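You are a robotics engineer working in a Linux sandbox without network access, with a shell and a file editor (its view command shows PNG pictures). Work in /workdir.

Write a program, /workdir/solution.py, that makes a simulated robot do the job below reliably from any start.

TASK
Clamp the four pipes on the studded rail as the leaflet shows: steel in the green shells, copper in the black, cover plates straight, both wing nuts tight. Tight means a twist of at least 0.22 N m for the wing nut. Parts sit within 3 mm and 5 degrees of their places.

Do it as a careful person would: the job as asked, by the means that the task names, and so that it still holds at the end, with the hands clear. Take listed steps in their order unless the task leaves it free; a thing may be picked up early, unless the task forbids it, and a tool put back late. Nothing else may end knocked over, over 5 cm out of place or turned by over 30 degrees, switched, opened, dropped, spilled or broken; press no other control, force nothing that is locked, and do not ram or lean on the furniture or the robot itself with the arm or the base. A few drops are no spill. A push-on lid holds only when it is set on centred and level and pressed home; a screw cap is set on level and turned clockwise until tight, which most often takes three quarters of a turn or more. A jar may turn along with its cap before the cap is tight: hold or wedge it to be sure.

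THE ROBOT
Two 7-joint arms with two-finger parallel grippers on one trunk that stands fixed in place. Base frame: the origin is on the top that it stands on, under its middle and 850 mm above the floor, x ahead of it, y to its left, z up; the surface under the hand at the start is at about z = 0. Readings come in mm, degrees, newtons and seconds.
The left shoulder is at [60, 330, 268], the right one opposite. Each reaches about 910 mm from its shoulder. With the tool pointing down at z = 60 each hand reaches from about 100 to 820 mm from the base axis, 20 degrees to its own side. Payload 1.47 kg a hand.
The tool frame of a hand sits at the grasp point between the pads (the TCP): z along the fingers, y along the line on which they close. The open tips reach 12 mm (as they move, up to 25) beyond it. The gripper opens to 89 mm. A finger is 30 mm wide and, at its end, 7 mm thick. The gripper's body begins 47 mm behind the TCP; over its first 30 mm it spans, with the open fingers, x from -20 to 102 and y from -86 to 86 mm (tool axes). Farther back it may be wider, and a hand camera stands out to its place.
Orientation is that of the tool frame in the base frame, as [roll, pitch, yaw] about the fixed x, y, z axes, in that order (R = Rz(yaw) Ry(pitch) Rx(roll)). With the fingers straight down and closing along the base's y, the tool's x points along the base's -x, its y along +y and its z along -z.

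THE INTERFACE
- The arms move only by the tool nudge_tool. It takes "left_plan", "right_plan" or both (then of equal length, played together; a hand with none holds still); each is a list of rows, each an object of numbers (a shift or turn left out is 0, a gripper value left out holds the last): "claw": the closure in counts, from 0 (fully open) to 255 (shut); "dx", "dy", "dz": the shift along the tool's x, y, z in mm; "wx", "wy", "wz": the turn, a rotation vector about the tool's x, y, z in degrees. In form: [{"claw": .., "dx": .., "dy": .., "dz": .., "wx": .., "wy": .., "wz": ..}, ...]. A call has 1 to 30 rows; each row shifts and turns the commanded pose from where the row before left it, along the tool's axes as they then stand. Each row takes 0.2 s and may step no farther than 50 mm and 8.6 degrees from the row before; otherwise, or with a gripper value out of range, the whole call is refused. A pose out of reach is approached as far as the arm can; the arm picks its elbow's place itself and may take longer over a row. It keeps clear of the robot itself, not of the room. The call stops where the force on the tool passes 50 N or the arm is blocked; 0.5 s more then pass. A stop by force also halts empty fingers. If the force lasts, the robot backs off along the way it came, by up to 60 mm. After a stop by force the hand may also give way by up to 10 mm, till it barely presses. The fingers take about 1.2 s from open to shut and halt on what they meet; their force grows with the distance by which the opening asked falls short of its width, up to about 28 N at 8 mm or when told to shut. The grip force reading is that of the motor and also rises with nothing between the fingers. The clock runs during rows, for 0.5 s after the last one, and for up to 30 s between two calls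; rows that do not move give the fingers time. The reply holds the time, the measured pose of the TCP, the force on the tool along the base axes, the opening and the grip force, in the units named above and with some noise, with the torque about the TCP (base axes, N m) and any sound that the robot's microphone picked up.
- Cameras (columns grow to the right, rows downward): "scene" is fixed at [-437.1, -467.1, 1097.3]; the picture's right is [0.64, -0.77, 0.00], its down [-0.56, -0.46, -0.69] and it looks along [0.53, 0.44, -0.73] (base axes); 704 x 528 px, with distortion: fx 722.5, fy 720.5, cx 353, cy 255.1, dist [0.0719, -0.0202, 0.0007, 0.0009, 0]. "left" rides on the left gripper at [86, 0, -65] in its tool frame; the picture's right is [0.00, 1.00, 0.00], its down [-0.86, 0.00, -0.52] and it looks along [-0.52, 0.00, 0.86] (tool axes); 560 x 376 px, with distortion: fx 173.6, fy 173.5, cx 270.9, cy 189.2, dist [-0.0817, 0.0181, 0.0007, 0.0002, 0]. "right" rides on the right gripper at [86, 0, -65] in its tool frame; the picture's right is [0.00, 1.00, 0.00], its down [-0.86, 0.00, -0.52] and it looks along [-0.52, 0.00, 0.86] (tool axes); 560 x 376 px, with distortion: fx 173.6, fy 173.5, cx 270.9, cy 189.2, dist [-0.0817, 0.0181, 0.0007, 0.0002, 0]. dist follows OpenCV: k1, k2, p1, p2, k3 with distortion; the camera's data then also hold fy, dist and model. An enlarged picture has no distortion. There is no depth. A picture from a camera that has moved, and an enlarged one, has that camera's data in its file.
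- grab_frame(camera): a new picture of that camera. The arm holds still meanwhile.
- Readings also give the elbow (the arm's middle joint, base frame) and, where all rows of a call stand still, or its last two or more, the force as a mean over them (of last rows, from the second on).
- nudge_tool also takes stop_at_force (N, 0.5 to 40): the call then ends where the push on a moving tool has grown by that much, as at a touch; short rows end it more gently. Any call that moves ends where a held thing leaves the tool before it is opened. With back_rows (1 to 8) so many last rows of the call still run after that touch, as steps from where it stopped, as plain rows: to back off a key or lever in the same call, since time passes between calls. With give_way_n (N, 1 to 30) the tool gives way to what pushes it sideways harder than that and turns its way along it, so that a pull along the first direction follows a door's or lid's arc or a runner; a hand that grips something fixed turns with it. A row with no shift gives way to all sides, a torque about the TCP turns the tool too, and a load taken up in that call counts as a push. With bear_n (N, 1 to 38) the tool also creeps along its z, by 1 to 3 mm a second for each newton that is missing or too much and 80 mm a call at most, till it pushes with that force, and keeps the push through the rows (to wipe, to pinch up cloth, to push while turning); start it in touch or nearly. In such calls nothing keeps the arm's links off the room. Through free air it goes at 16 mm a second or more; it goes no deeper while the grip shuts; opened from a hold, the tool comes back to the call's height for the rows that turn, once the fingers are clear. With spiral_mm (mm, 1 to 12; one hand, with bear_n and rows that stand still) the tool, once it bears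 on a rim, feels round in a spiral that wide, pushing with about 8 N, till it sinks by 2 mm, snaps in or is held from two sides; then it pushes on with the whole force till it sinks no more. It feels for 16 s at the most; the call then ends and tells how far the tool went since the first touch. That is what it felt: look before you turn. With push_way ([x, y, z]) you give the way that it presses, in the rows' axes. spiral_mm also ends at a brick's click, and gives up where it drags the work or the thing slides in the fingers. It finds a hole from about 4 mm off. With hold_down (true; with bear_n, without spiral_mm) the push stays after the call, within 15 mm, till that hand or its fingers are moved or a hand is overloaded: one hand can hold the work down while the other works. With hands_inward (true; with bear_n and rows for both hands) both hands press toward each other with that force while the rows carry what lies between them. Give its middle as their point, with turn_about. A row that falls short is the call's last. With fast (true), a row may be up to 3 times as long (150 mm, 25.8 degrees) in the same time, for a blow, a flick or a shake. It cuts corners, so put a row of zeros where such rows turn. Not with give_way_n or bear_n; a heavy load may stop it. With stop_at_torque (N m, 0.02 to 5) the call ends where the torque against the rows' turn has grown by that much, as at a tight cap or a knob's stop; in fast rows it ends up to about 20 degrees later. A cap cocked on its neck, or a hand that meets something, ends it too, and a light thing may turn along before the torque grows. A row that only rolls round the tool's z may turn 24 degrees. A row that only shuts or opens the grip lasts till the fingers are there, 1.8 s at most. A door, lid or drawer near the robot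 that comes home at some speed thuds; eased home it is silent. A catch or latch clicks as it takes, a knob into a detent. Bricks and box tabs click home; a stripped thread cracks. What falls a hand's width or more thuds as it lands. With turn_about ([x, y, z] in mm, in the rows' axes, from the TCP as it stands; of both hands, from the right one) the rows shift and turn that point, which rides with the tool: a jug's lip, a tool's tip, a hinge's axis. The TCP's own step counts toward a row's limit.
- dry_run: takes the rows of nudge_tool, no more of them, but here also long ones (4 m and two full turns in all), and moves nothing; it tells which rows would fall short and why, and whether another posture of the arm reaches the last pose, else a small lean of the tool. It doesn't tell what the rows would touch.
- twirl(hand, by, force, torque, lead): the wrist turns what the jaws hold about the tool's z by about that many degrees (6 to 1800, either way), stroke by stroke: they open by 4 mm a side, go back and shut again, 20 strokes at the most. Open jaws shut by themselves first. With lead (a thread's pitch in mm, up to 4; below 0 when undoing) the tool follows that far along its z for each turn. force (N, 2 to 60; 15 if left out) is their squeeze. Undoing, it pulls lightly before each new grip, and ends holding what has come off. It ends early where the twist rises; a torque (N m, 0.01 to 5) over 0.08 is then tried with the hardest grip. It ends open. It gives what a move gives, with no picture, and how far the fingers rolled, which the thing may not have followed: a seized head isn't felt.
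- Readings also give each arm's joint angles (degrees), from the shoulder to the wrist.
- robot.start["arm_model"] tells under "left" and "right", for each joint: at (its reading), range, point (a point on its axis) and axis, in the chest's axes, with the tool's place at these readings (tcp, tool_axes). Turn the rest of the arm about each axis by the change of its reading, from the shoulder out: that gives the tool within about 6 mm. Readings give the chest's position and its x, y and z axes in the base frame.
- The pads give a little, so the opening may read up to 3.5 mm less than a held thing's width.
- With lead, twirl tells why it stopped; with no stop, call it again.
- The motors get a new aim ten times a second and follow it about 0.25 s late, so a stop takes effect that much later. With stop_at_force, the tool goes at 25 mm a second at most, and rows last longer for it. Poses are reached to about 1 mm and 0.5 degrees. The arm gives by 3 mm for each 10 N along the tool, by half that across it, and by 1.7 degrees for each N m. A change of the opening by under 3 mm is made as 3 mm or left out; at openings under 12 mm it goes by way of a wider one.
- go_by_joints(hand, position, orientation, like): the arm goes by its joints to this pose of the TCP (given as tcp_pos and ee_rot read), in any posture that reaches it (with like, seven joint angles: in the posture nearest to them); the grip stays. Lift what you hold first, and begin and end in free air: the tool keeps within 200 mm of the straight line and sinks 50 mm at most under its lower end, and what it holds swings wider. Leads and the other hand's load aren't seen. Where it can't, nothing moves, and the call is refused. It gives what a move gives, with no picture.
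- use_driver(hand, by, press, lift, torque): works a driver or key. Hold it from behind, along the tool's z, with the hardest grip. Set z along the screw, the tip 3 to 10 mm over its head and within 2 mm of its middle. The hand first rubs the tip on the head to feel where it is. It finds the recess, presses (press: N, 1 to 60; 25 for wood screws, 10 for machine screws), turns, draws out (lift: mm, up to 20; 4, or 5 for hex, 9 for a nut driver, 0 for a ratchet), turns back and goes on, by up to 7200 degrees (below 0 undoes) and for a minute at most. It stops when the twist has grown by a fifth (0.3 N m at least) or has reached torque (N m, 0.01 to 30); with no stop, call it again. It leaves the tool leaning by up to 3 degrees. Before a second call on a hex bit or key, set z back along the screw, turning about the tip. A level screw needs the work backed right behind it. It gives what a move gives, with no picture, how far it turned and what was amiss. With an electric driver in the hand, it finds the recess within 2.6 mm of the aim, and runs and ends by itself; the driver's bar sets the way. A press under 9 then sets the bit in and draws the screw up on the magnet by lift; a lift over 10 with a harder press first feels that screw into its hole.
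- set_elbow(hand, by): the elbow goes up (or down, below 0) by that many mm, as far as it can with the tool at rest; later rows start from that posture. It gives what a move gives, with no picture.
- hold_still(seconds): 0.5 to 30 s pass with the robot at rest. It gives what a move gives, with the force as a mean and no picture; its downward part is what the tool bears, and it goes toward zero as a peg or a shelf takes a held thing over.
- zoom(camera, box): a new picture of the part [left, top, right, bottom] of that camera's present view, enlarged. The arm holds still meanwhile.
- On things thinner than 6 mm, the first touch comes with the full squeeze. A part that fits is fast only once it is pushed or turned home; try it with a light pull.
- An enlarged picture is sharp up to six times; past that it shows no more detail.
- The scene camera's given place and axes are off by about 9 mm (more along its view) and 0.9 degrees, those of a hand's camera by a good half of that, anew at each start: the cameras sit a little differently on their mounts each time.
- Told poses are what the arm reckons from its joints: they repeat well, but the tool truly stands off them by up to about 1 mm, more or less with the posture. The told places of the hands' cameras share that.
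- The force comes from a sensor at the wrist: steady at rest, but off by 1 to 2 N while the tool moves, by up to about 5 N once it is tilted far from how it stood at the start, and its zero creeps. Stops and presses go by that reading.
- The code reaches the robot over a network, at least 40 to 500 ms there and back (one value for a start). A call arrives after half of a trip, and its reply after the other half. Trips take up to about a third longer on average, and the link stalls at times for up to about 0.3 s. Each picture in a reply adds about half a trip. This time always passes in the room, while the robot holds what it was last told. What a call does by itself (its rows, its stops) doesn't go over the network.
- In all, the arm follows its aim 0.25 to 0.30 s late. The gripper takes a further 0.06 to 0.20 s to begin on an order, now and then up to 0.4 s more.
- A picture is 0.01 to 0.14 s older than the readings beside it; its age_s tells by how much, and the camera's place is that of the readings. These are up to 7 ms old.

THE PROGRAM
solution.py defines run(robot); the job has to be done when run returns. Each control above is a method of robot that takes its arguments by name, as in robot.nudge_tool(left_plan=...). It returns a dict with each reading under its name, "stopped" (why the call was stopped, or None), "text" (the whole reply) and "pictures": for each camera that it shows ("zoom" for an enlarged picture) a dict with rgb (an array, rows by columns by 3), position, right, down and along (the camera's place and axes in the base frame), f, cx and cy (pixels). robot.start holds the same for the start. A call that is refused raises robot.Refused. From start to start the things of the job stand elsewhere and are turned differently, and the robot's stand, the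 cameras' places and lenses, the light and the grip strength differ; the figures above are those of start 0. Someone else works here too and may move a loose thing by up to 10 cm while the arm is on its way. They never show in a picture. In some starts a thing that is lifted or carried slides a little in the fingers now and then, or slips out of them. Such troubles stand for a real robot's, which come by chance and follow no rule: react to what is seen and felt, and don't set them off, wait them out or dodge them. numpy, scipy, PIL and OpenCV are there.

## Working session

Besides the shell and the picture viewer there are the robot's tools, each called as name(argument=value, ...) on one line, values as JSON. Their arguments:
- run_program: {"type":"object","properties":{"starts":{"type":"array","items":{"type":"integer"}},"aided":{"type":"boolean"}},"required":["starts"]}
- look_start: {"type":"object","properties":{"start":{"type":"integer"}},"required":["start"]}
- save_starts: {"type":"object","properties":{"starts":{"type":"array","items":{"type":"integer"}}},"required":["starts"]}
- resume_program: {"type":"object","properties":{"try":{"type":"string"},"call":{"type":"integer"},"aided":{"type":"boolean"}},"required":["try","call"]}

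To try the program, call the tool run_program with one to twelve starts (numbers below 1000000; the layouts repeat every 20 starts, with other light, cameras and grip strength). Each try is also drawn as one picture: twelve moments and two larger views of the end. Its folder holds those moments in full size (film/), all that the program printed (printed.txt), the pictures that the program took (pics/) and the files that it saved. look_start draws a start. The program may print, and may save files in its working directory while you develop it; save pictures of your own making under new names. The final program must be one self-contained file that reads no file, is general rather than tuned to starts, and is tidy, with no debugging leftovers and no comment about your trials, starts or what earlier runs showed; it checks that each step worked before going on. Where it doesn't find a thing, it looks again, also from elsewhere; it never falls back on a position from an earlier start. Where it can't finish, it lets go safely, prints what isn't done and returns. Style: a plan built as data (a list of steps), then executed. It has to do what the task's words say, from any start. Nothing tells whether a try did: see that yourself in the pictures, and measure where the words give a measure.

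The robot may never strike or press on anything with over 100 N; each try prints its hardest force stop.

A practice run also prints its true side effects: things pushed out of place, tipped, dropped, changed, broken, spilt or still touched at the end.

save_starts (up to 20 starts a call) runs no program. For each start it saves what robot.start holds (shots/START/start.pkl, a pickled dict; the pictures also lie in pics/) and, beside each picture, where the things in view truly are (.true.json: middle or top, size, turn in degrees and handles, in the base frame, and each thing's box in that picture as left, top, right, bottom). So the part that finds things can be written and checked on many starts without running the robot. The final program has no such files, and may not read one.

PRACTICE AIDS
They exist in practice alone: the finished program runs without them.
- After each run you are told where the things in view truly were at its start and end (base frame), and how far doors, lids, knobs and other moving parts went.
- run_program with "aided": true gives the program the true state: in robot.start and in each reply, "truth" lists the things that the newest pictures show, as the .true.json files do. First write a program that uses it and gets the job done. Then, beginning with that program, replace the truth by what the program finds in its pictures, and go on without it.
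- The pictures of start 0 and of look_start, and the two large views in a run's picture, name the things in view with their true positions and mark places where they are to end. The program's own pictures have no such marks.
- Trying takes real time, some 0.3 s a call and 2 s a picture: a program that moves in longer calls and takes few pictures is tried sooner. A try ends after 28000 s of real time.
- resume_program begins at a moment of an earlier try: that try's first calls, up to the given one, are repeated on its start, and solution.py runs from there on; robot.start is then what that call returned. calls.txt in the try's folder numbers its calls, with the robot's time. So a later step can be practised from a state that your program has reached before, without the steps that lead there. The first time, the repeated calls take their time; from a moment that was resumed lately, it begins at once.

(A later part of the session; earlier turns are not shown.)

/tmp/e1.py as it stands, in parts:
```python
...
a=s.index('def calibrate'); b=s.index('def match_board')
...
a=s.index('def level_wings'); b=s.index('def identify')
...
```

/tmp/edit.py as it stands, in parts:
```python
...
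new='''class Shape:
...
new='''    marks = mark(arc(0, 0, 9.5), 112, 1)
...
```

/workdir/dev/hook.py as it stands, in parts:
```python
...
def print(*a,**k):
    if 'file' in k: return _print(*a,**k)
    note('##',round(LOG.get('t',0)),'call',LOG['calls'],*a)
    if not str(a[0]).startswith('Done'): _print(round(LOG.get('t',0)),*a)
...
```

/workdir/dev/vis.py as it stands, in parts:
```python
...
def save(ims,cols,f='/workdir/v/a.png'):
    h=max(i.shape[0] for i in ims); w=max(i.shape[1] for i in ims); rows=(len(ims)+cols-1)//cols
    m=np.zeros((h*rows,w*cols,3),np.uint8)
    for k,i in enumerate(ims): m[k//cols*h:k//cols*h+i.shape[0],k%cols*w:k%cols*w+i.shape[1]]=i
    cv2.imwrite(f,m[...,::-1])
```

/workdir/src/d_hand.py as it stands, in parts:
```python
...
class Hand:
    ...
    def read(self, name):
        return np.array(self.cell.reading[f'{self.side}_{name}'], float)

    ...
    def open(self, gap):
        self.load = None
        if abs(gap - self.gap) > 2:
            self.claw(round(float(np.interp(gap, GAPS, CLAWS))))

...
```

View /workdir/runs/054_start222/film.png

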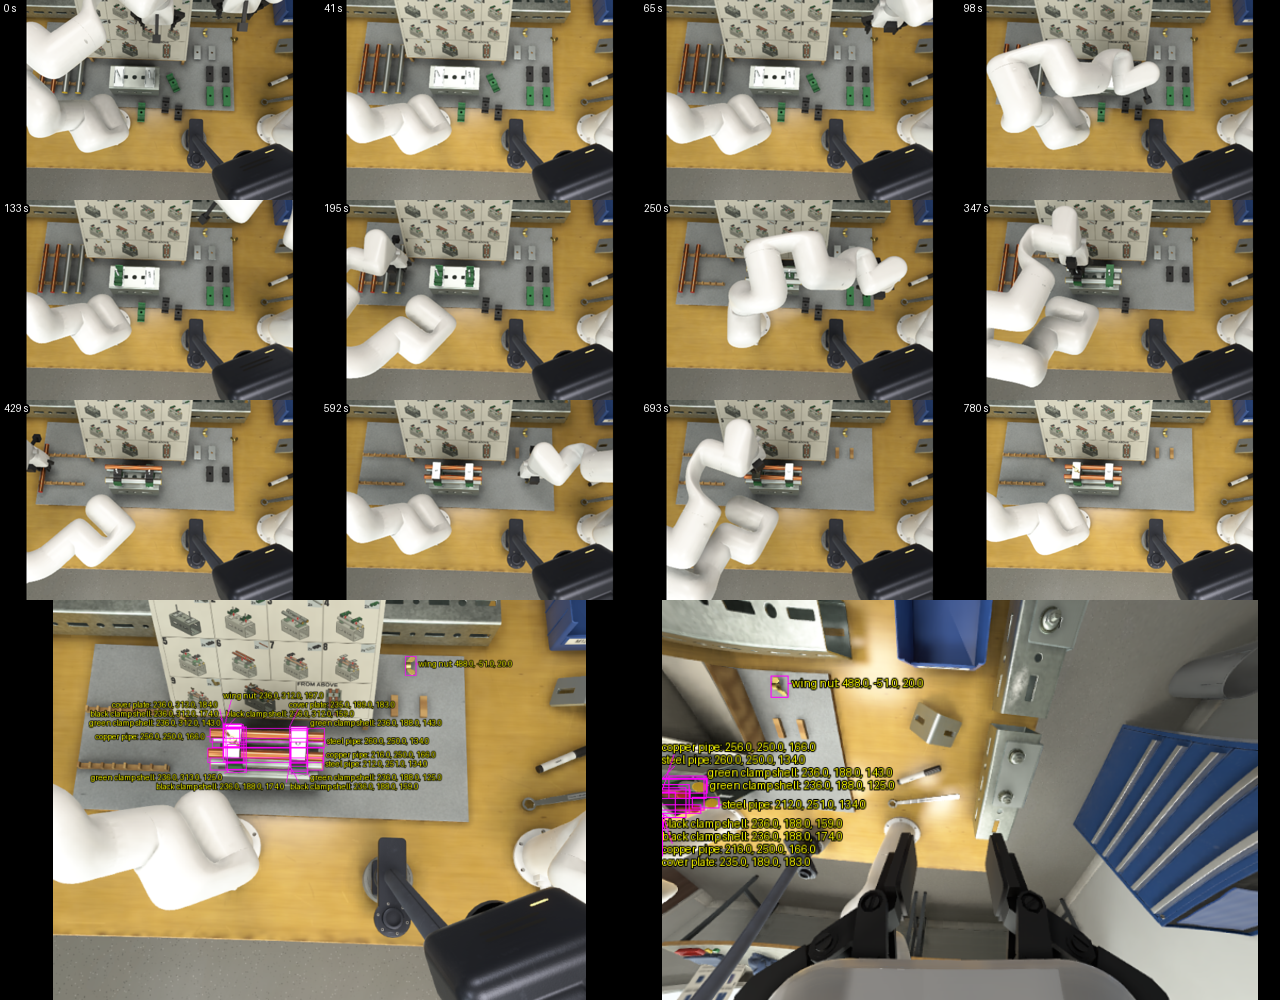

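```bash
cd /workdir; cat src/d_hand.py
```

```text
# ---------------------------------------------------------------- arms

GAPS, CLAWS = [0, 4, 7.9, 18.8, 30, 37, 54.1, 71.9, 88.8], [255, 245, 230, 200, 170, 150, 100, 50, 0]
WIDE_OPEN = GAPS[-1]
JOINT_WEIGHTS = np.array([1.0, 1.0, 0.8, 0.8, 0.6, 0.6, 0.35])
USUAL_POSTURE = np.array([0.0, -20.0, 0.0, 120.0, 0.0, 80.0, 0.0])
SCATTER = np.random.default_rng(0).normal(0, 1, (32, 7))
PARKED = np.array([56.0, -36.0, -50.0, 98.0, -27.0, 105.0, 0.0])
SELF_MARGIN = 26.0      # nearer to itself than this, the robot swerves or stalls
FIXED_BY_HABIT = np.array([0.2, 0.4, 0.4, 0.2, 0.5, 0.3, 0.0])


def between(a, b, count):
    """Poses on the straight way from a to b, without a itself."""
    six = untwist(inverse(a) @ b)
    return [a @ twist(six * (i + 1) / count) for i in range(count)]


def row(way=(0, 0, 0), spin=(0, 0, 0)):
    return dict(zip(('dx', 'dy', 'dz', 'wx', 'wy', 'wz'), map(float, (*way, *spin))))


class Cell:
    """The robot and what it knows of the bench."""

    def __init__(self, robot):
        self.robot, self.reading = robot, robot.start
        self.random = np.random.default_rng(0)
        self.board, self.rail, self.parts = None, None, []
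        self.last_seen = {}     # for a kind, where one of its parts went missing
        self.eyes = {}          # for a spot on the bench, from where it was last looked at
        self.pushes = []        # from where and which way parts have been pushed
        self.hands = [Hand(self, side) for side in ('right', 'left')]

    def call(self, control, **arguments):
        try:
            reply = getattr(self.robot, control)(**arguments)
        except self.robot.Refused as refusal:
            raise Refusal(f'{control} was refused: {refusal}') from refusal
        if 'left_tcp_pos' in reply:
            self.reading = reply
        return reply

    def count(self, kind):
        return sum(part.kind is kind for part in self.parts)

    def lose(self, part):
        self.parts.remove(part)
        self.last_seen[part.kind] = np.r_[part.pose[:2, 3], BOARD_TOP]

    def screens(self, *without):
        """What may hide a part: the tall things on the bench, and the parts that are not carried."""
        if self.board is None:
            return ROBOT_FEET + UNSEEN
        absent = [*without, *(hand.load for hand in self.hands)]
        return (ROBOT_FEET + moved(self.board, TALL_FIXTURE) + moved(self.rail, RAIL_SOLIDS)
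                + [solid for part in self.parts if part not in absent for solid in part.solids()])

    def solids(self, without=None):
        """All that stands on the bench."""
        return [TABLE] + ([] if self.board is None else moved(self.board, FLAT_FIXTURE)) + self.screens(without)

    def robot_solids(self):
        """The mast and the arms up to their wrists, roughly."""
        balls = [np.c_[hand.chain.balls(hand.joints[None])[0][0], hand.chain.ball_radius][:-5] for hand in self.hands]
        return [(shift(*ball[:3]), np.full(3, 0.85 * ball[3])) for ball in np.vstack([*balls, MAST_BALLS])]

    def ground(self, points):
        """The height of what lies under each point."""
        local = apply(inverse(self.board), points)[..., :2]
        return np.max([(pose[2, 3] + half[2]) * (np.abs(local - pose[:2, 3]) < half[:2] - 2).all(-1) for pose, half in SUPPORTS], 0)


class Hand:
    """An arm with its gripper."""

    def __init__(self, cell, side):
        self.cell, self.side = cell, side
        start = cell.robot.start
        self.chain = Chain(start['arm_model'][side], shift(*start['chest position']), side == 'left')
        self.aim, self.camera = self.pose, CAMERA
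        self.bias = np.eye(4)       # how this arm finds the rail, compared with the right one
        self.load, self.load_pose = None, None      # the part in the fingers, and its pose in the tool's frame
        self.load_origin, self.load_seen = None, None       # where it was taken, and how it last showed; None once it has turned

    def read(self, name):
        return np.array(self.cell.reading[f'{self.side}_{name}'], float)

    @property
    def pose(self):
        pose = shift(*self.read('tcp_pos'))
        pose[:3, :3] = Rotation.from_euler('xyz', self.read('ee_rot'), degrees=True).as_matrix()
        return pose

    @property
    def joints(self):
        return self.read('joint angles')

    @property
    def gap(self):
        return float(self.read('finger_gap'))

    @property
    def other(self):
        return next(hand for hand in self.cell.hands if hand is not self)

    def body(self):
        """The gripper and its load as balls in the tool's frame."""
        balls = gripper_balls(self.gap)
        if self.load:
            carried = self.load.kind.balls
            balls = np.vstack([balls, np.c_[apply(self.load_pose, carried[:, :3]), carried[:, 3]]])
        return balls

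    def balls(self, joints, body):
        """The arm and a body on its tool, for each posture, as centres and radii."""
        arm, tools = self.chain.balls(joints)
        return np.concatenate([arm, apply(tools, body[:, :3])], 1), np.r_[self.chain.ball_radius, body[:, 3]]

    def room(self, joints, body, other_joints=PARKED, without=None):
        """For each posture, how much room the arm has from the bench, and from the mast, the other arm and itself."""
        centres, radii = self.balls(joints, body)
        its_centres, its_radii = self.other.balls(other_joints[None], self.other.body())
        link = np.r_[self.chain.ball_link, np.full(len(body), 7)]
        moving, far, near = link > 1, link > 4, link < 3
        robot = np.min([distance_between_balls(centres, radii, its_centres[0], its_radii),
                        distance_between_balls(centres[:, moving], radii[moving], MAST_BALLS[:, :3], MAST_BALLS[:, 3]),
                        distance_between_balls(centres[:, far], radii[far], centres[:, near], radii[near])], 0)
        bench = (distance_to_boxes(centres[:, moving], self.cell.solids(without)) - radii[moving]).min(1)
        return bench, robot - SELF_MARGIN

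    def postures(self, poses, body, margin=0.0, like=None, without=None):
        """Costs and postures at the first pose from which the tool can go on through the others, best first."""
        like = self.joints if like is None else like
        seeds = np.vstack([like, PARKED, self.joints + 30 * SCATTER[:10], USUAL_POSTURE + 45 * SCATTER])
        first, able = self.chain.solve(poses[0], seeds)
        first = joints = first[able & (self.chain.slack(first) > 8)]
        worst = np.full(len(first), 50.0)
        for pose in poses:
            if not len(first):
                return []
            following, able = self.chain.solve(pose, joints)
            bench, robot = self.room(following, body, without=without)
            ease = np.minimum(robot - margin / 2, 2 * self.chain.slack(following) - 16)
            able &= (np.abs(following - joints).max(1) < 60) & (ease > 0) & (bench > margin)
            first, joints, worst = first[able], following[able], np.minimum(worst, ease)[able]
        cost = (np.linalg.norm((first - like) * JOINT_WEIGHTS, axis=1) / 2 + 3000 / (worst + 8)
                + np.linalg.norm((first - USUAL_POSTURE) * FIXED_BY_HABIT, axis=1))
        found = []
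        for i in np.argsort(cost):
            if all(np.abs(first[i] - joints).max() > 12 for _, joints in found):
                found.append((cost[i], first[i]))
        return found

    def route(self, goal, margin):
        """Postures that lead to the goal along free, straight ways in the joints; None if none is found."""
        body, nodes, known = self.body(), [self.joints, goal], {}
        ends = np.minimum(np.min(self.room(np.array(nodes), body, self.other.joints), 0) - 1, margin)
        end_points = self.chain.balls(np.array(nodes))[1][:, :3, 3]

        def free(joints):
            away = np.linalg.norm(self.chain.balls(joints)[1][:, None, :3, 3] - end_points, axis=2)
            return np.min(self.room(joints, body, self.other.joints), 0) > np.minimum((ends + 0.15 * away).min(1), margin)

        def way_is_free(i, j):
            if (i, j) not in known:
                count = int(np.abs((nodes[i] - nodes[j]) * JOINT_WEIGHTS).max() / 1.5) + 3
                known[i, j] = known[j, i] = free(np.linspace(nodes[i], nodes[j], count)).all()
            return known[i, j]

        for spread in (None, 0, 50, 80, 120, 200):
            if spread is not None:
                extra = self.way_points(nodes[0], goal, spread)
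                nodes += list(extra[free(extra)]) if len(extra) else []
            lengths = np.linalg.norm((np.array(nodes)[:, None] - np.array(nodes)) * JOINT_WEIGHTS, axis=2) + 15
            queue, reached = [(0.0, 0.0, [0])], set()
            while queue:
                _, length, path = heapq.heappop(queue)
                if path[-1] in reached or (len(path) > 1 and not way_is_free(*path[-2:])):
                    continue
                if path[-1] == 1:
                    return [nodes[i] for i in path]
                reached.add(path[-1])
                for i in set(range(len(nodes))) - reached:
                    total = length + lengths[path[-1], i]
                    heapq.heappush(queue, (total + lengths[i, 1] * (i != 1), total, path + [i]))
        return None

    def way_points(self, start, goal, spread):
        """Postures between two others, with the tool raised, and scattered by so many mm."""
        found, random = [], self.cell.random
        for share, rise in itertools.product((0, 0, 0.33, 0.67, 1, 1), (20, 70, 160, 280)):
            seed = start + share * (goal - start) + random.normal(0, spread / 8, 7)
            joints, able = self.chain.solve(shift(*random.normal(0, spread, 2), rise) @ self.chain.tool(seed), [seed], 10)
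            found += list(joints[able & (self.chain.slack(joints) > 8)])
        return np.unique(found, axis=0)

    def travel(self, poses, like=None):
        """Goes through free air to the first pose, in a posture that suits the others too."""
        self.other.park()
        self.go_to([joints for _, joints in self.postures(poses, gripper_balls(self.gap), like=like)[:4]])

    def park(self):
        if np.abs(self.joints - PARKED).max() > 10:
            self.go_to([PARKED])

    def go_to(self, postures):
        """Takes up the first of these postures to which there is a free way."""
        for margin, joints in itertools.product((18.0, 6.0), postures):
            if way := self.route(joints, margin):
                for start, end in zip(way, way[1:]):
                    self.swing(start, end)
                return
        raise Trouble(f'the {self.side} arm finds no free way')

    def swing(self, start, end):
        """Goes straight in the joints, in stages that keep the tool near its own straight line and that the robot accepts."""
        points, goal = self.chain.balls(np.linspace(start, end, 9))[1][:, :3, 3], self.chain.tool(end)
        bulge = np.linalg.norm(points - np.linspace(points[0], points[-1], 9), axis=1).max()
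        if bulge < 120 and points[:, 2].min() > points[[0, -1], 2].min() - 30:
            with contextlib.suppress(Refusal):
                angles = Rotation.from_matrix(goal[:3, :3]).as_euler('xyz', degrees=True)
                return self.arrive(self.move('go_by_joints', hand=self.side, position=goal[:3, 3].tolist(),
                                             orientation=angles.tolist(), like=end.tolist()), goal)
        if np.abs(end - start).max() < 20:
            return self.glide(goal)
        self.swing(start, (start + end) / 2)
        self.swing((start + end) / 2, end)

    def move(self, control, **arguments):
        """Makes a move, tells why it stopped, if it did, and minds that the load is still held."""
        gap = self.gap
        stopped = self.cell.call(control, **arguments)['stopped']
        self.aim = self.pose
        if part := self.load:
            part.pose = self.pose @ self.load_pose
            if 'left the tool' in str(stopped) or self.gap < max(gap - 6, gap / 2):
                self.cell.call('hold_still', seconds=1.5)
                self.load_seen = None
                if self.gap > 1.5:
                    raise Trouble(f'the {part.kind.name} has turned in the fingers')
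                self.load = None
                self.cell.lose(part)
                raise Trouble(f'the {part.kind.name} slipped out of the fingers')
        return stopped

    def arrive(self, stopped, goal):
        distance, degrees = apart(goal, self.pose)
        if stopped or distance > 4 or degrees > 3:
            raise Trouble(f'the {self.side} arm did not get there: {stopped or "it fell short"}')
        self.aim = goal

    def nudge(self, rows, **options):
        return self.move('nudge_tool', **{f'{self.side}_plan': rows}, **options)

    def rows(self, goal, step):
        distance, degrees = apart(self.aim, goal)
        poses = [self.aim] + between(self.aim, goal, int(np.clip(max(distance / step, degrees / 7), 0, 29)) + 1)
        return [row(*np.split(untwist(inverse(a) @ b), 2)) for a, b in zip(poses, poses[1:])]

    def glide(self, goal, step=25.0):
        """Goes straight to a pose."""
        self.arrive(self.nudge(self.rows(goal, step)), goal)

    def approach(self, goal):
        """Goes straight to a pose that is near to things, ready to stop at a touch."""
        self.arrive(self.nudge(self.rows(goal, 5), stop_at_force=7), goal)

    def retreat(self, goal):
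        """Goes straight toward a pose in free air, as far as the arm can."""
        self.nudge(self.rows(goal, 20))

    def feel(self, goal, force=4.0, step=4.0):
        """Goes slowly toward a pose, and tells whether a touch ended the way."""
        touched = bool(self.nudge(self.rows(goal, step), stop_at_force=force))
        if not touched:
            self.aim = goal
        return touched

    def press(self, force, rows, way=-UP, **options):
        """Bears down, or another way, through these rows."""
        return self.nudge(rows, bear_n=force, push_way=(way @ self.aim[:3, :3]).tolist(), **options)

    def claw(self, closure):
        aim = self.aim
        if not self.nudge([{'claw': closure}]):
            self.aim = aim

    def open(self, gap):
        self.load = None
        if abs(gap - self.gap) > 2:
            self.claw(round(float(np.interp(gap, GAPS, CLAWS))))

    def shut(self):
        self.claw(255)
```

```bash
cd /workdir; cat dev/hook.py; cat dev/load.py | head -60; sed -n '/def nut_kind/,/^PLATE/p' src/c_shapes.py; tail -60 runs/053_start209/moves.txt | cut -c1-220
```

```text
# ======== development hooks
import pickle, time, inspect
np.set_printoptions(precision=2,suppress=True,linewidth=170)
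LOG={'n':0,'label':'','truth':None,'calls':0}
_view_init=View.__init__
def _saving_init(self,picture,hand):
    _view_init(self,picture,hand)
    fr=inspect.stack(0)[2]; L=fr.frame.f_locals; cell=hand.cell
    if fr.function.startswith('<') or fr.function=='look_at': fr=inspect.stack(0)[3]; L=fr.frame.f_locals
    kind=L.get('kind') or getattr(L.get('part'),'kind',None)
    LOG['n']+=1; self.name='v%03d_%s%s'%(LOG['n'],fr.function.replace('_',''),'-'+hand.side[0]+('-'+kind.name.split()[0] if kind and fr.function!='survey' else ''))
    extra={k:L[k] for k in('point','radius','spot') if k in L}
    if 'part' in L and L['part'] in cell.parts: extra['part']=cell.parts.index(L['part'])
    pickle.dump(dict(png=cv2.imencode('.png',self.rgb)[1].tobytes(),f=self.focal,cx=self.centre[0],cy=self.centre[1],tool=self.tool,gap=self.gap,side=hand.side,camera=hand.camera,truth=LOG['truth'],extra=extra,rail=cell.rail,board=cell.board,robot=cell.robot_solids(),call=LOG['calls'],joints=[h.joints for h in cell.hands],parts=[(p.kind.name,p.pose,p.placed) for p in cell.parts],load=(hand.load.kind.name,hand.load_pose) if hand.load else None),open(self.name+'.pkl','wb'))
View.__init__=_saving_init
_call=Cell.call
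def _logging_call(self,control,**a):
    LOG['calls']+=1
    try: r=_call(self,control,**a)
    except Refusal as e: note('REFUSED',e,a,[h.joints for h in self.hands]); raise
    if r.get('truth') is not None: LOG['truth']=r['truth']
    return r
Cell.call=_logging_call
def note(*a): print(*a,file=open('log.txt','a'))
def things_of(t): return t['things'] if isinstance(t,dict) else t
_print=print
def print(*a,**k):
    if 'file' in k: return _print(*a,**k)
    note('##',round(LOG.get('t',0)),'call',LOG['calls'],*a)
    if not str(a[0]).startswith('Done'): _print(round(LOG.get('t',0)),*a)
def truth_near(kind,p):
    ts=[t for t in things_of(LOG['truth'] or []) if t['name'].split()[0]==kind.name.split()[0]]
    if not ts: return 'no truth'
    t=min(ts,key=lambda t:np.linalg.norm(np.array(t['centre'])-p)); return 'err %s (yaw %s tilt %s)'%((p-np.array(t['centre'])).round(1),t['yaw'],t['tilt'])
def yaw_of(P): return round(float(np.degrees(np.arctan2(P[1,0],P[0,0]))),1)
def wrap(name,after=None,before=None):
    f=globals()[name]
    def g(*a,**k):
        if before: before(*a,**k)
        r=f(*a,**k)
        if after: after(r,*a,**k)
        return r
    globals()[name]=g
def state(cell):
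    ix=lambda p: cell.parts.index(p) if p else None
    return dict(board=cell.board,rail=cell.rail,parts=[(p.kind.name,p.pose,p.placed) for p in cell.parts],hands=[(h.camera,h.aim,ix(h.load),h.load_pose,h.load_origin,h.load_seen) for h in cell.hands],bias=[h.bias for h in cell.hands],reading={k:v for k,v in cell.reading.items() if k not in('pictures','truth')},start={k:(v if k!='pictures' else {c:{**p,'rgb':p['rgb'].shape} for c,p in v.items()}) for k,v in cell.robot.start.items() if k!='truth'},calls=LOG['calls'])
def save_state(cell,name): pickle.dump(state(cell),open('s%03d_%s.pkl'%(LOG['calls'],name),'wb'))
def f1(x): return np.round(x,1)
wrap('identify',lambda f,cell,view,kind,point,*a,**k: note('  identify',view.name,(point-cell.board[:3,3]).round(),'->',f1(f.pose[:3,3]-cell.board[:3,3]),'yaw',yaw_of(f.pose),'up',f.pose[2,:3],'q %.2f'%f.quality,truth_near(kind,f.pose[:3,3])))
wrap('locate_cap',lambda f,views,kind,pose,cap,reach,solids: note('   cap',[v.name for v in views],f1(f.pose[:3,3]-pose[:3,3]),'q %.2f'%f.quality))
wrap('locate_pipe',lambda f,cell,hand,kind,guess: note('  locate',kind.name,f1(guess[:3,3]-cell.board[:3,3]),yaw_of(guess),'->',f1(f.pose[:3,3]-cell.board[:3,3]),'yaw',yaw_of(f.pose),'pitch %.1f'%np.degrees(f.pose[2,0]),'q %.2f'%f.quality,truth_near(kind,f.pose[:3,3])))
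wrap('fit_on_rail',lambda f,cell,view,part,pose: note('  on rail',view.name,f1(untwist(inverse(pose)@f.pose)),'q %.2f'%f.quality,truth_near(part.kind,f.pose[:3,3])))
wrap('fit_rail',lambda f,cell,views,*a: note('  rail',[v.name for v in views],f1(f.pose[:3,3]),yaw_of(f.pose),'q %.2f'%f.quality))
wrap('tug_out',None,lambda cell,p,c: note(' TUG',LOG['calls'],f1((c.goal-p.pose)[:3,3])))
wrap('take',None,lambda cell,part,c,*a: note(' take',LOG['calls'],part.kind.name,f1(part.pose[:3,3]-cell.board[:3,3]),c.hand.side,'FINAL' if c.final else 'stage','w %.1f o %.0f'%(c.grip.width,c.opening),'at',f1(c.grip.pose[:3,3]+c.grip.pose[:3,2]*finger_reach(c.grip.width)),'lean %.0f -> %.0f'%(angle((part.pose@c.grip.pose)[:3,2],-UP),angle((c.goal@c.grip.pose)[:3,2],-UP)),'goal',f1(c.goal[:3,3]-cell.board[:3,3]),'tip %.0f'%angle(c.goal[:3,2],UP)))
wrap('grasp',lambda r,hand,part,grip: note('  gap',hand.gap,'force',hand.read('force'),f1(untwist(hand.load_pose@grip.pose))))
wrap('seen_in_hand',lambda r,hand,*a: note('  in hand',LOG['n'],f1(untwist(r@inverse(hand.load_pose))[3:]),f1(r[:3,3]-hand.load_pose[:3,3]),'gap',hand.gap,truth_near(hand.load.kind,(hand.pose@hand.load_pose)[:3,3])))
wrap('release',None,lambda hand: note('  release at',f1(untwist(inverse(hand.cell.rail)@hand.load.pose)[:3]),hand.read('force')))
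wrap('choose_part',None,lambda cell,step: save_state(cell,'choose'))
_move=Hand.move
def _noting_move(self,control,**a):
    p,t=self.pose,self.cell.reading['time_s']
    try: return _move(self,control,**a)
    finally:
        r=self.cell.reading; LOG['t']=r['time_s']
        _print(LOG['calls'],round(r['time_s']),self.side[0],control[:5],*[k[:6] for k in a if k in('bear_n','spiral_mm','stop_at_force','stop_at_torque')],self.joints.round(),f1(self.pose[:3,3]),self.gap,self.read('force'),self.read('wrist_torque')[2],(r['stopped'] or '')[:150],file=open('moves.txt','a'))
        if r['stopped'] or 'bear_n' in a or 'stop_at_torque' in a or a.get(self.side+'_plan',[{}])[0]=={'wz':2.5}: note('    move',LOG['calls'],{k:v for k,v in a.items() if k in('bear_n','spiral_mm','stop_at_force','stop_at_torque')},f1(self.pose[:3,3]-p[:3,3]),'turn %.0f gap %.0f'%(untwist(inverse(p)@self.pose)[5],self.gap),'F',self.read('force'),'T',self.read('wrist_torque'),'%.1fs'%(r['time_s']-t),(r['stopped'] or '')[:70])
Hand.move=_noting_move
wrap('rake_out',lambda r,cell,part,d: note('  raked to',f1(part.pose[:3,3]-cell.board[:3,3])),lambda cell,part,d: note(' rake',LOG['calls'],part.kind.name,f1(part.pose[:3,3]-cell.board[:3,3]),d.hand.side,'by',d.way.round(),'tool z',d.start[:3,2],'y',d.start[:3,1],'end',f1((d.start@d.poker.end)[:3,3]-cell.board[:3,3]),(d.start@d.poker.end)[:3,2],'PIPE' if d.poker.pipe else ''))
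wrap('calibrate',lambda r,hand: note('  camera',hand.side,f1(untwist(inverse(CAMERA)@hand.camera))))
def restore_state(robot,S,fresh=True):
    """A cell in a saved state; the readings are the robot's if fresh."""
    now=robot.start; st=dict(S['start']); st['pictures']={c:{**p,'rgb':np.zeros(p['rgb'],np.uint8)} for c,p in st['pictures'].items()}
    robot.start=st; cell=Cell(robot); cell.reading=now if fresh and 'left_tcp_pos' in now else S['reading']
    kinds={k.name:k for k in(GREEN,BLACK,STEEL,COPPER,PLATE,NUT)}
    cell.board,cell.rail=S['board'],S['rail']; cell.parts=[Part(kinds[n],P,pl) for n,P,pl in S['parts']]
    for h,(h.camera,h.aim,i,h.load_pose,h.load_origin,h.load_seen) in zip(cell.hands,S['hands']): h.load=None if i is None else cell.parts[i]
    for h,b in zip(cell.hands,S.get('bias',[])): h.bias=b
    LOG['calls']=S['calls']; return cell
import sys,glob,pickle,time,json,os
os.environ['OMP_NUM_THREADS']=os.environ['OPENBLAS_NUM_THREADS']='1'
sys.path.insert(0,'/workdir/dev')
for f in sorted(glob.glob('/workdir/src/*.py')): exec(compile(open(f).read(),f,'exec'))
np.set_printoptions(precision=2,suppress=True,linewidth=170); cv2.setNumThreads(1)
exec(open('/workdir/dev/truth.py').read())
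import lay
BYNAME={k.name:k for k in KINDS.values()}
class FakeCell(Cell):
    def __init__(s,d):
        s.rail,s.board,s.hands,s.d=d['rail'],d.get('board',d['rail']),[],d
        s.parts=[Part(BYNAME[n],P,pl) for n,P,pl in d['parts']]
    def robot_solids(s): return s.d.get('robot',[])
class FakeHand: pass
def loadview(f):
    d=pickle.load(open(f,'rb')); h=FakeHand(); h.side,h.camera,h.pose,h.gap,h.cell=d['side'],d['camera'],d['tool'],d['gap'],FakeCell(d)
    h.load,h.load_pose=(Part(BYNAME[d['load'][0]],np.eye(4)),d['load'][1]) if d.get('load') else (None,None)
    v=View(dict(rgb=cv2.imdecode(np.frombuffer(d['png'],np.uint8),1),f=d['f'],cx=d['cx'],cy=d['cy']),h); v.d=d; v.cell=h.cell; v.x=d['extra']; v.name=f.split('/')[-1][:-4]; v.file=f
    return v
def views(run,pat): return [loadview(f) for f in sorted(glob.glob(run+'/v*'+pat+'*.pkl'))]
def truths(run):
    k=int(run.rstrip('/').split('start')[-1])%20; ts=lay.things(k); rail=truth_rail(ts); return rail,[truth_part(t,rail) for t in ts]
def montage(ims,cols,scale=1,f='/workdir/v/a.png',names=None):
    ims=[cv2.resize(np.ascontiguousarray(i),None,fx=scale,fy=scale,interpolation=cv2.INTER_AREA) for i in ims]
    h=max(i.shape[0] for i in ims); w=max(i.shape[1] for i in ims); rows=(len(ims)+cols-1)//cols
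    m=np.zeros((h*rows,w*cols,3),np.uint8)
    for k,i in enumerate(ims):
        if i.ndim==2: i=np.dstack([i]*3)
        i=np.ascontiguousarray(i.astype(np.uint8))
        if names: cv2.putText(i,names[k],(3,11),0,.4,(255,0,0),1)
        m[k//cols*h:k//cols*h+i.shape[0],k%cols*w:k%cols*w+i.shape[1]]=i
    cv2.imwrite(f,m[...,::-1])
def overlay(v,items,k=1,colour=(255,0,255),im=None):
    im=cv2.resize(v.rgb,None,fx=k,fy=k,interpolation=cv2.INTER_CUBIC) if im is None else im
    for it in items:
        o=it if isinstance(it,Outline) else Outline(v,it[0],inverse(v.camera)@it[1],v.fingers())
        for p,r in zip(o.pixels,o.rim):
            p=(p+.5)*k-.5
            if 0<=p[0]<im.shape[1]-1 and 0<=p[1]<im.shape[0]-1: cv2.circle(im,(int(round(p[0])),int(round(p[1]))),1,colour if r else (0,255,255),-1)
    return im
def nut_kind():
    shape = nut_shape()
    grips = [*list_grips(shape, 1, 3.8, (0,), (0,), (9,)), *wing_end_grips(shape),
             *list_grips(shape, 1, 3.8, range(-60, 61, 15), (0, 10, -10), (6, 9), final=False),
             *list_grips(shape, 0, 40.8, ALL_ROUND, (0, 7, -7, 10, -10, 13, -13), (4.5, 6, 7.5), final=False, risk=3),
             *list_grips(shape, 2, 10.5, ALL_ROUND, (0, 8, -8, 12, -12), (3, 4.6), final=False, middle=-5.2),
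             *list_grips(shape, 2, 20.9, ALL_ROUND, (0, 6, -6), (6, 8, 12), final=False, risk=4)]
    rests = [np.eye(4), turn(x=120)] + [turn(y=roll) @ turn(x=90) for roll in (0, 17, -17)]
    return Kind('wing nut', 'brass', shape, grips, rests, HALF_TURN, grain=1.2, trials=8,
                solids=[box((-8, -8, -10.5), (8, 8, 0)), box((-20.4, -2, -7), (20.4, 2, 10.5))])


GREEN, BLACK = shell_kind('green', 82, 18, 24, 12.7), shell_kind('black', 68, 14.5, 20, 9.2)
STEEL, COPPER = pipe_kind('steel', 25, (245, 301), (1.5, 0.5, -2)), pipe_kind('copper', 18, (354, 404), (2, -4, 2))
PLATE, NUT = plate_kind(), nut_kind()
473 824 l nudge [ 44. -20.   7. 136.   2.  63.  50.] [284.2  38.6 228.8] 50.1 [ 0.6 -0.4 -0.4] -0.01 
474 824 l nudge [ 45. -20.   7. 137.   3.  63.  49.] [284.2  38.7 228.8] 50.1 [ 0.6 -0.2 -0.2] -0.02 
475 826 l nudge [ 45. -20.   7. 137.   3.  63.  49.] [284.3  38.4 228.7] 4.0 [ 0.6 -0.4  0. ] -0.04 
476 830 l nudge stop_a [  70.  -20.  -16.  136.   -6.   63. -123.] [283.5  38.6 227.9] 4.0 [-1.1  0.4  0. ] 0.0 
477 831 l nudge [  70.  -20.  -16.  137.   -6.   63. -123.] [284.   38.2 228.7] 50.4 [ 0.5 -0.2 -0.1] -0.01 
478 834 l nudge [ 45. -20.   7. 137.   3.  63.  50.] [284.   38.4 228.7] 50.4 [ 0.7 -0.6  0.1] -0.02 
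479 834 l nudge [ 45. -20.   7. 137.   3.  63.  49.] [284.7  39.  227.7] 50.4 [ 0.9 -0.3  0. ] -0.01 
480 836 l nudge [ 45. -20.   7. 137.   3.  63.  49.] [284.7  38.6 227.6] 4.0 [ 1.2 -2.4 -0.2] -0.02 
481 840 l nudge stop_a [  70.  -20.  -16.  137.   -6.   63. -123.] [283.3  38.8 227.2] 4.0 [-2.1 -2.3 -0.3] 0.02 
482 841 l nudge [  70.  -20.  -16.  136.   -6.   64. -123.] [284.6  39.  227.7] 50.1 [ 0.7 -0.4 -0.1] -0.01 
483 844 l nudge [ 45. -19.   7. 136.   3.  63.  50.] [284.8  38.7 227.2] 50.1 [ 0.2 -0.3  0. ] -0.01 
484 844 l nudge [ 45. -20.   7. 137.   3.  62.  50.] [284.7  38.7 227.3] 50.1 [ 0.5 -0.4 -0.1] -0.01 
485 846 l nudge [ 45. -20.   7. 137.   3.  62.  50.] [283.6  38.7 227. ] 4.0 [ 0.6  0.9 -0.1] -0.01 
486 851 l nudge stop_a [  71.  -20.  -17.  137.   -6.   63. -122.] [284.1  38.6 226.2] 4.0 [ 2.  -1.8 -0.6] -0.03 
487 854 l nudge [  71.  -20.  -17.  137.   -6.   63. -122.] [283.6  38.6 227.8] 49.7 [ 0.7  0.1 -0.2] -0.01 
488 856 l nudge [ 43. -20.   9. 137.   3.  63.  50.] [283.8  38.  226.9] 49.7 [ 0.6 -0.5 -0.5] -0.02 
489 857 l nudge [ 43. -20.   8. 137.   3.  63.  49.] [284.4  39.  227. ] 49.7 [ 0.4 -0.3 -0.6] -0.01 
490 858 l nudge [ 43. -20.   8. 137.   3.  63.  49.] [284.4  38.7 226.9] 4.0 [ 0.4 -2.3 -0.5] -0.03 
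491 862 l nudge stop_a [  71.  -21.  -17.  137.   -6.   63. -123.] [283.5  38.9 226.3] 4.0 [-2.5 -1.8 -0.3] 0.01 
492 864 l nudge [  71.  -20.  -17.  137.   -6.   63. -123.] [284.7  39.  227.2] 49.7 [ 0.5  0.  -0.3] -0.01 
493 866 l nudge [ 43. -20.   9. 137.   3.  63.  49.] [284.7  39.1 227.4] 49.7 [ 0.6 -0.1 -0.5] -0.02 
494 867 l nudge [ 43. -19.   9. 137.   3.  63.  49.] [283.6  38.1 225.5] 49.7 [ 0.6 -0.6 -0.3] -0.01 
495 869 l nudge [ 43. -20.   8. 137.   3.  63.  48.] [284.1  38.6 225.7] 4.0 [ 0.8 -1.4 -0.4] -0.03 
496 874 l nudge stop_a [  71.  -20.  -17.  137.   -6.   63. -123.] [283.7  38.7 224.9] 4.0 [ 1.5 -1.5 -2. ] 0.01 
497 876 l nudge [  71.  -20.  -17.  137.   -6.   63. -123.] [283.8  38.5 225.4] 49.7 [0.7 0.  0. ] -0.01 
498 878 l nudge [ 44. -20.   8. 137.   3.  63.  48.] [284.4  38.6 225.5] 49.7 [ 0.8 -0.4  0.1] -0.01 
499 879 l nudge [ 44. -19.   8. 137.   3.  63.  49.] [283.7  37.8 225.3] 49.7 [ 0.5 -0.4 -0.4] -0.01 
500 880 l nudge [ 44. -19.   8. 137.   3.  63.  49.] [283.5  38.6 224.9] 4.0 [ 0.1  2.  -0.1] -0.01 
501 884 l nudge stop_a [  71.  -20.  -17.  137.   -7.   63. -123.] [284.2  38.6 224.4] 4.0 [2.8 1.3 0.1] 0.02 
502 886 l nudge [  71.  -20.  -17.  137.   -7.   63. -123.] [284.   37.8 225.7] 49.7 [ 0.9 -0.3  0. ] -0.02 
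503 888 l nudge [ 44. -20.   8. 137.   3.  62.  50.] [284.1  38.7 225.4] 49.7 [ 0.3 -0.4  0.2] -0.01 
504 889 l nudge [ 44. -20.   8. 137.   2.  62.  49.] [283.8  38.3 224.1] 49.7 [ 0.3 -0.5  0.1] -0.01 
505 891 l nudge [ 44. -20.   8. 137.   2.  62.  49.] [283.7  38.5 223.9] 4.0 [0.3 0.  0. ] -0.03 
506 895 l nudge stop_a [  69.  -20.  -16.  137.   -6.   62. -124.] [283.8  38.6 223.2] 4.0 [ 2.9  1.1 -1.7] -0.04 
507 898 l nudge [  69.  -20.  -16.  137.   -6.   63. -124.] [283.4  38.2 224.5] 50.4 [ 0.3 -0.1 -0.2] -0.01 
508 900 l nudge [ 44. -19.   8. 137.   3.  63.  49.] [283.9  38.1 224.6] 50.4 [ 1.  -0.4 -0.4] -0.02 
509 901 l nudge [ 44. -20.   8. 137.   3.  62.  48.] [283.8  38.3 224.5] 50.4 [ 0.6 -0.3 -0.5] -0.02 
510 902 l nudge [ 44. -20.   8. 137.   3.  62.  48.] [283.8  38.7 224.3] 4.0 [ 0.7  0.8 -0.3] -0.01 
511 906 l nudge stop_a [  70.  -20.  -16.  137.   -6.   62. -124.] [284.2  38.6 223.3] 4.0 [ 0.8 -0.3  0.3] 0.01 
512 908 l nudge [  70.  -20.  -16.  137.   -6.   62. -124.] [284.2  38.5 223.3] 50.1 [ 0.6 -0.2  0.4] -0.01 
513 910 l nudge [ 44. -20.   7. 137.   3.  62.  49.] [283.8  38.5 224. ] 50.1 [ 0.6 -0.3 -0.4] -0.02 
514 911 l nudge [ 44. -19.   7. 137.   3.  62.  49.] [284.6  38.3 223. ] 50.1 [ 0.6 -0.4  0.4] -0.01 
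515 912 l nudge [ 44. -19.   7. 137.   3.  62.  49.] [284.6  38.6 223. ] 4.0 [0.6 1.4 0.3] -0.02 
516 916 l nudge stop_a [  70.  -20.  -16.  137.   -6.   62. -124.] [283.   38.6 222.4] 4.0 [-2.9 -1.8 -0.4] 0.07 
517 918 l nudge [  70.  -20.  -16.  137.   -6.   62. -124.] [284.4  38.4 223.6] 50.4 [ 0.9 -0.2 -0.2] -0.02 
518 920 l nudge [ 45. -19.   7. 137.   3.  62.  49.] [284.6  38.4 223.2] 50.4 [ 0.9 -0.6 -0.1] -0.02 
519 921 l nudge [ 45. -20.   7. 137.   2.  62.  49.] [284.4  38.3 223.2] 50.4 [ 0.8 -0.3 -0.2] -0.02 
520 923 l nudge [ 45. -20.   7. 138.   3.  62.  49.] [284.2  38.6 223. ] 4.0 [ 0.4 -0.1  0. ] -0.01 
521 924 l nudge [ 45. -20.   7. 138.   2.  62.  44.] [284.3  38.5 223. ] 4.0 [ 0.8 -0.5 -0.1] 0.04 
522 926 l nudge [ 46. -20.   6. 138.   2.  62.  39.] [284.3  38.5 222.9] 4.0 [ 0.7 -0.8  0.1] 0.05 
523 927 l nudge [ 47. -20.   5. 138.   2.  62.  35.] [284.3  38.5 222.9] 4.0 [ 0.7 -0.3 -0.2] 0.07 
524 929 l nudge [ 47. -20.   5. 138.   2.  62.  30.] [284.3  38.5 222.9] 4.0 [ 0.7 -0.3  0.2] 0.1 
525 930 l nudge [ 48. -20.   4. 138.   2.  62.  25.] [284.2  38.5 222.9] 4.0 [ 0.5 -0.6  0. ] 0.14 
526 932 l nudge [ 48. -20.   4. 138.   1.  62.  21.] [284.2  38.5 222.9] 4.0 [ 0.6 -0.2 -0.2] 0.18 
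527 933 l nudge [ 49. -20.   3. 138.   1.  62.  16.] [284.2  38.5 222.9] 4.4 [-0.4  0.6  0.6] 0.23 
528 934 l nudge [ 50. -20.   2. 138.   1.  62.  11.] [284.2  38.5 222.9] 4.4 [-0.1 -0.3  0.4] 0.32 
529 936 l nudge [ 50. -20.   2. 138.   1.  62.   6.] [284.2  38.5 222.9] 4.4 [ 0.3 -0.1  0. ] 0.36 
530 938 l nudge [ 50. -20.   2. 138.   1.  62.   5.] [284.1  38.4 222.8] 49.7 [ 1.  -0.3 -0.1] -0.01 
531 939 l nudge [ 50. -22.   2. 129.   1.  73.   5.] [284.1  38.9 287.7] 49.7 [ 0.8 -0.4 -0.7] -0.02 
532 942 l go_by [ 53. -34. -49.  98. -25. 104.  -2.] [403.3 476.8 434.1] 49.7 [ 0.9 -0.3 -0.2] -0.02 
```

```bash
cd /workdir; python3 - <<'E'
from PIL import Image
import glob,json
fs=sorted(glob.glob('runs/054_start222/pics/*.png'))[-4:]
print(fs)
ims=[Image.open(f).convert('RGB') for f in fs]
W=sum(i.width for i in ims[:2]);H=max(i.height for i in ims)*2
m=Image.new('RGB',(1200,1000))
for k,i in enumerate(ims):
    i.thumbnail((600,500)); m.paste(i,((k%2)*600,(k//2)*500))
m.save('v/a.png')
for f in fs: print(open(f.replace('.png','.json')).read()[:600])
E
```

```text
['runs/054_start222/pics/405_zoom.png', 'runs/054_start222/pics/412_zoom.png', 'runs/054_start222/pics/416_zoom.png', 'runs/054_start222/pics/420_zoom.png']
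{"position": [305.0, -100.6, 193.4], "right": [0.7067, 0.7075, 0.0018], "down": [0.5957, -0.5937, -0.5411], "along": [-0.3817, 0.3835, -0.841], "f": 832.2, "cx": 271.8, "cy": -42.3, "age_s": 0.039}
{"position": [345.3, -23.5, 178.4], "right": [0.4513, -0.8924, -0.0006], "down": [-0.7644, -0.387, 0.5157], "along": [-0.4604, -0.2323, -0.8568], "f": 784.4, "cx": 293.6, "cy": 191.0, "age_s": 0.051}
{"position": [345.7, -23.7, 112.6], "right": [0.4439, -0.8961, -0.0008], "down": [-0.7674, -0.3807, 0.5159], "along": [-0.4626, -0.2284, -0.8566], "f": 687.8, "cx": 298.6, "cy": -23.0, "age_s": 0.021}
{"position": [297.0, 373.8, 331.6], "right": [0.7052, -0.709, 0.0012], "down": [-0.6064, -0.6023, 0.5192], "along": [-0.3674, -0.3669, -0.8546], "f": 687.8, "cx": 298.6, "cy": -23.0, "age_s": 0.04}
```

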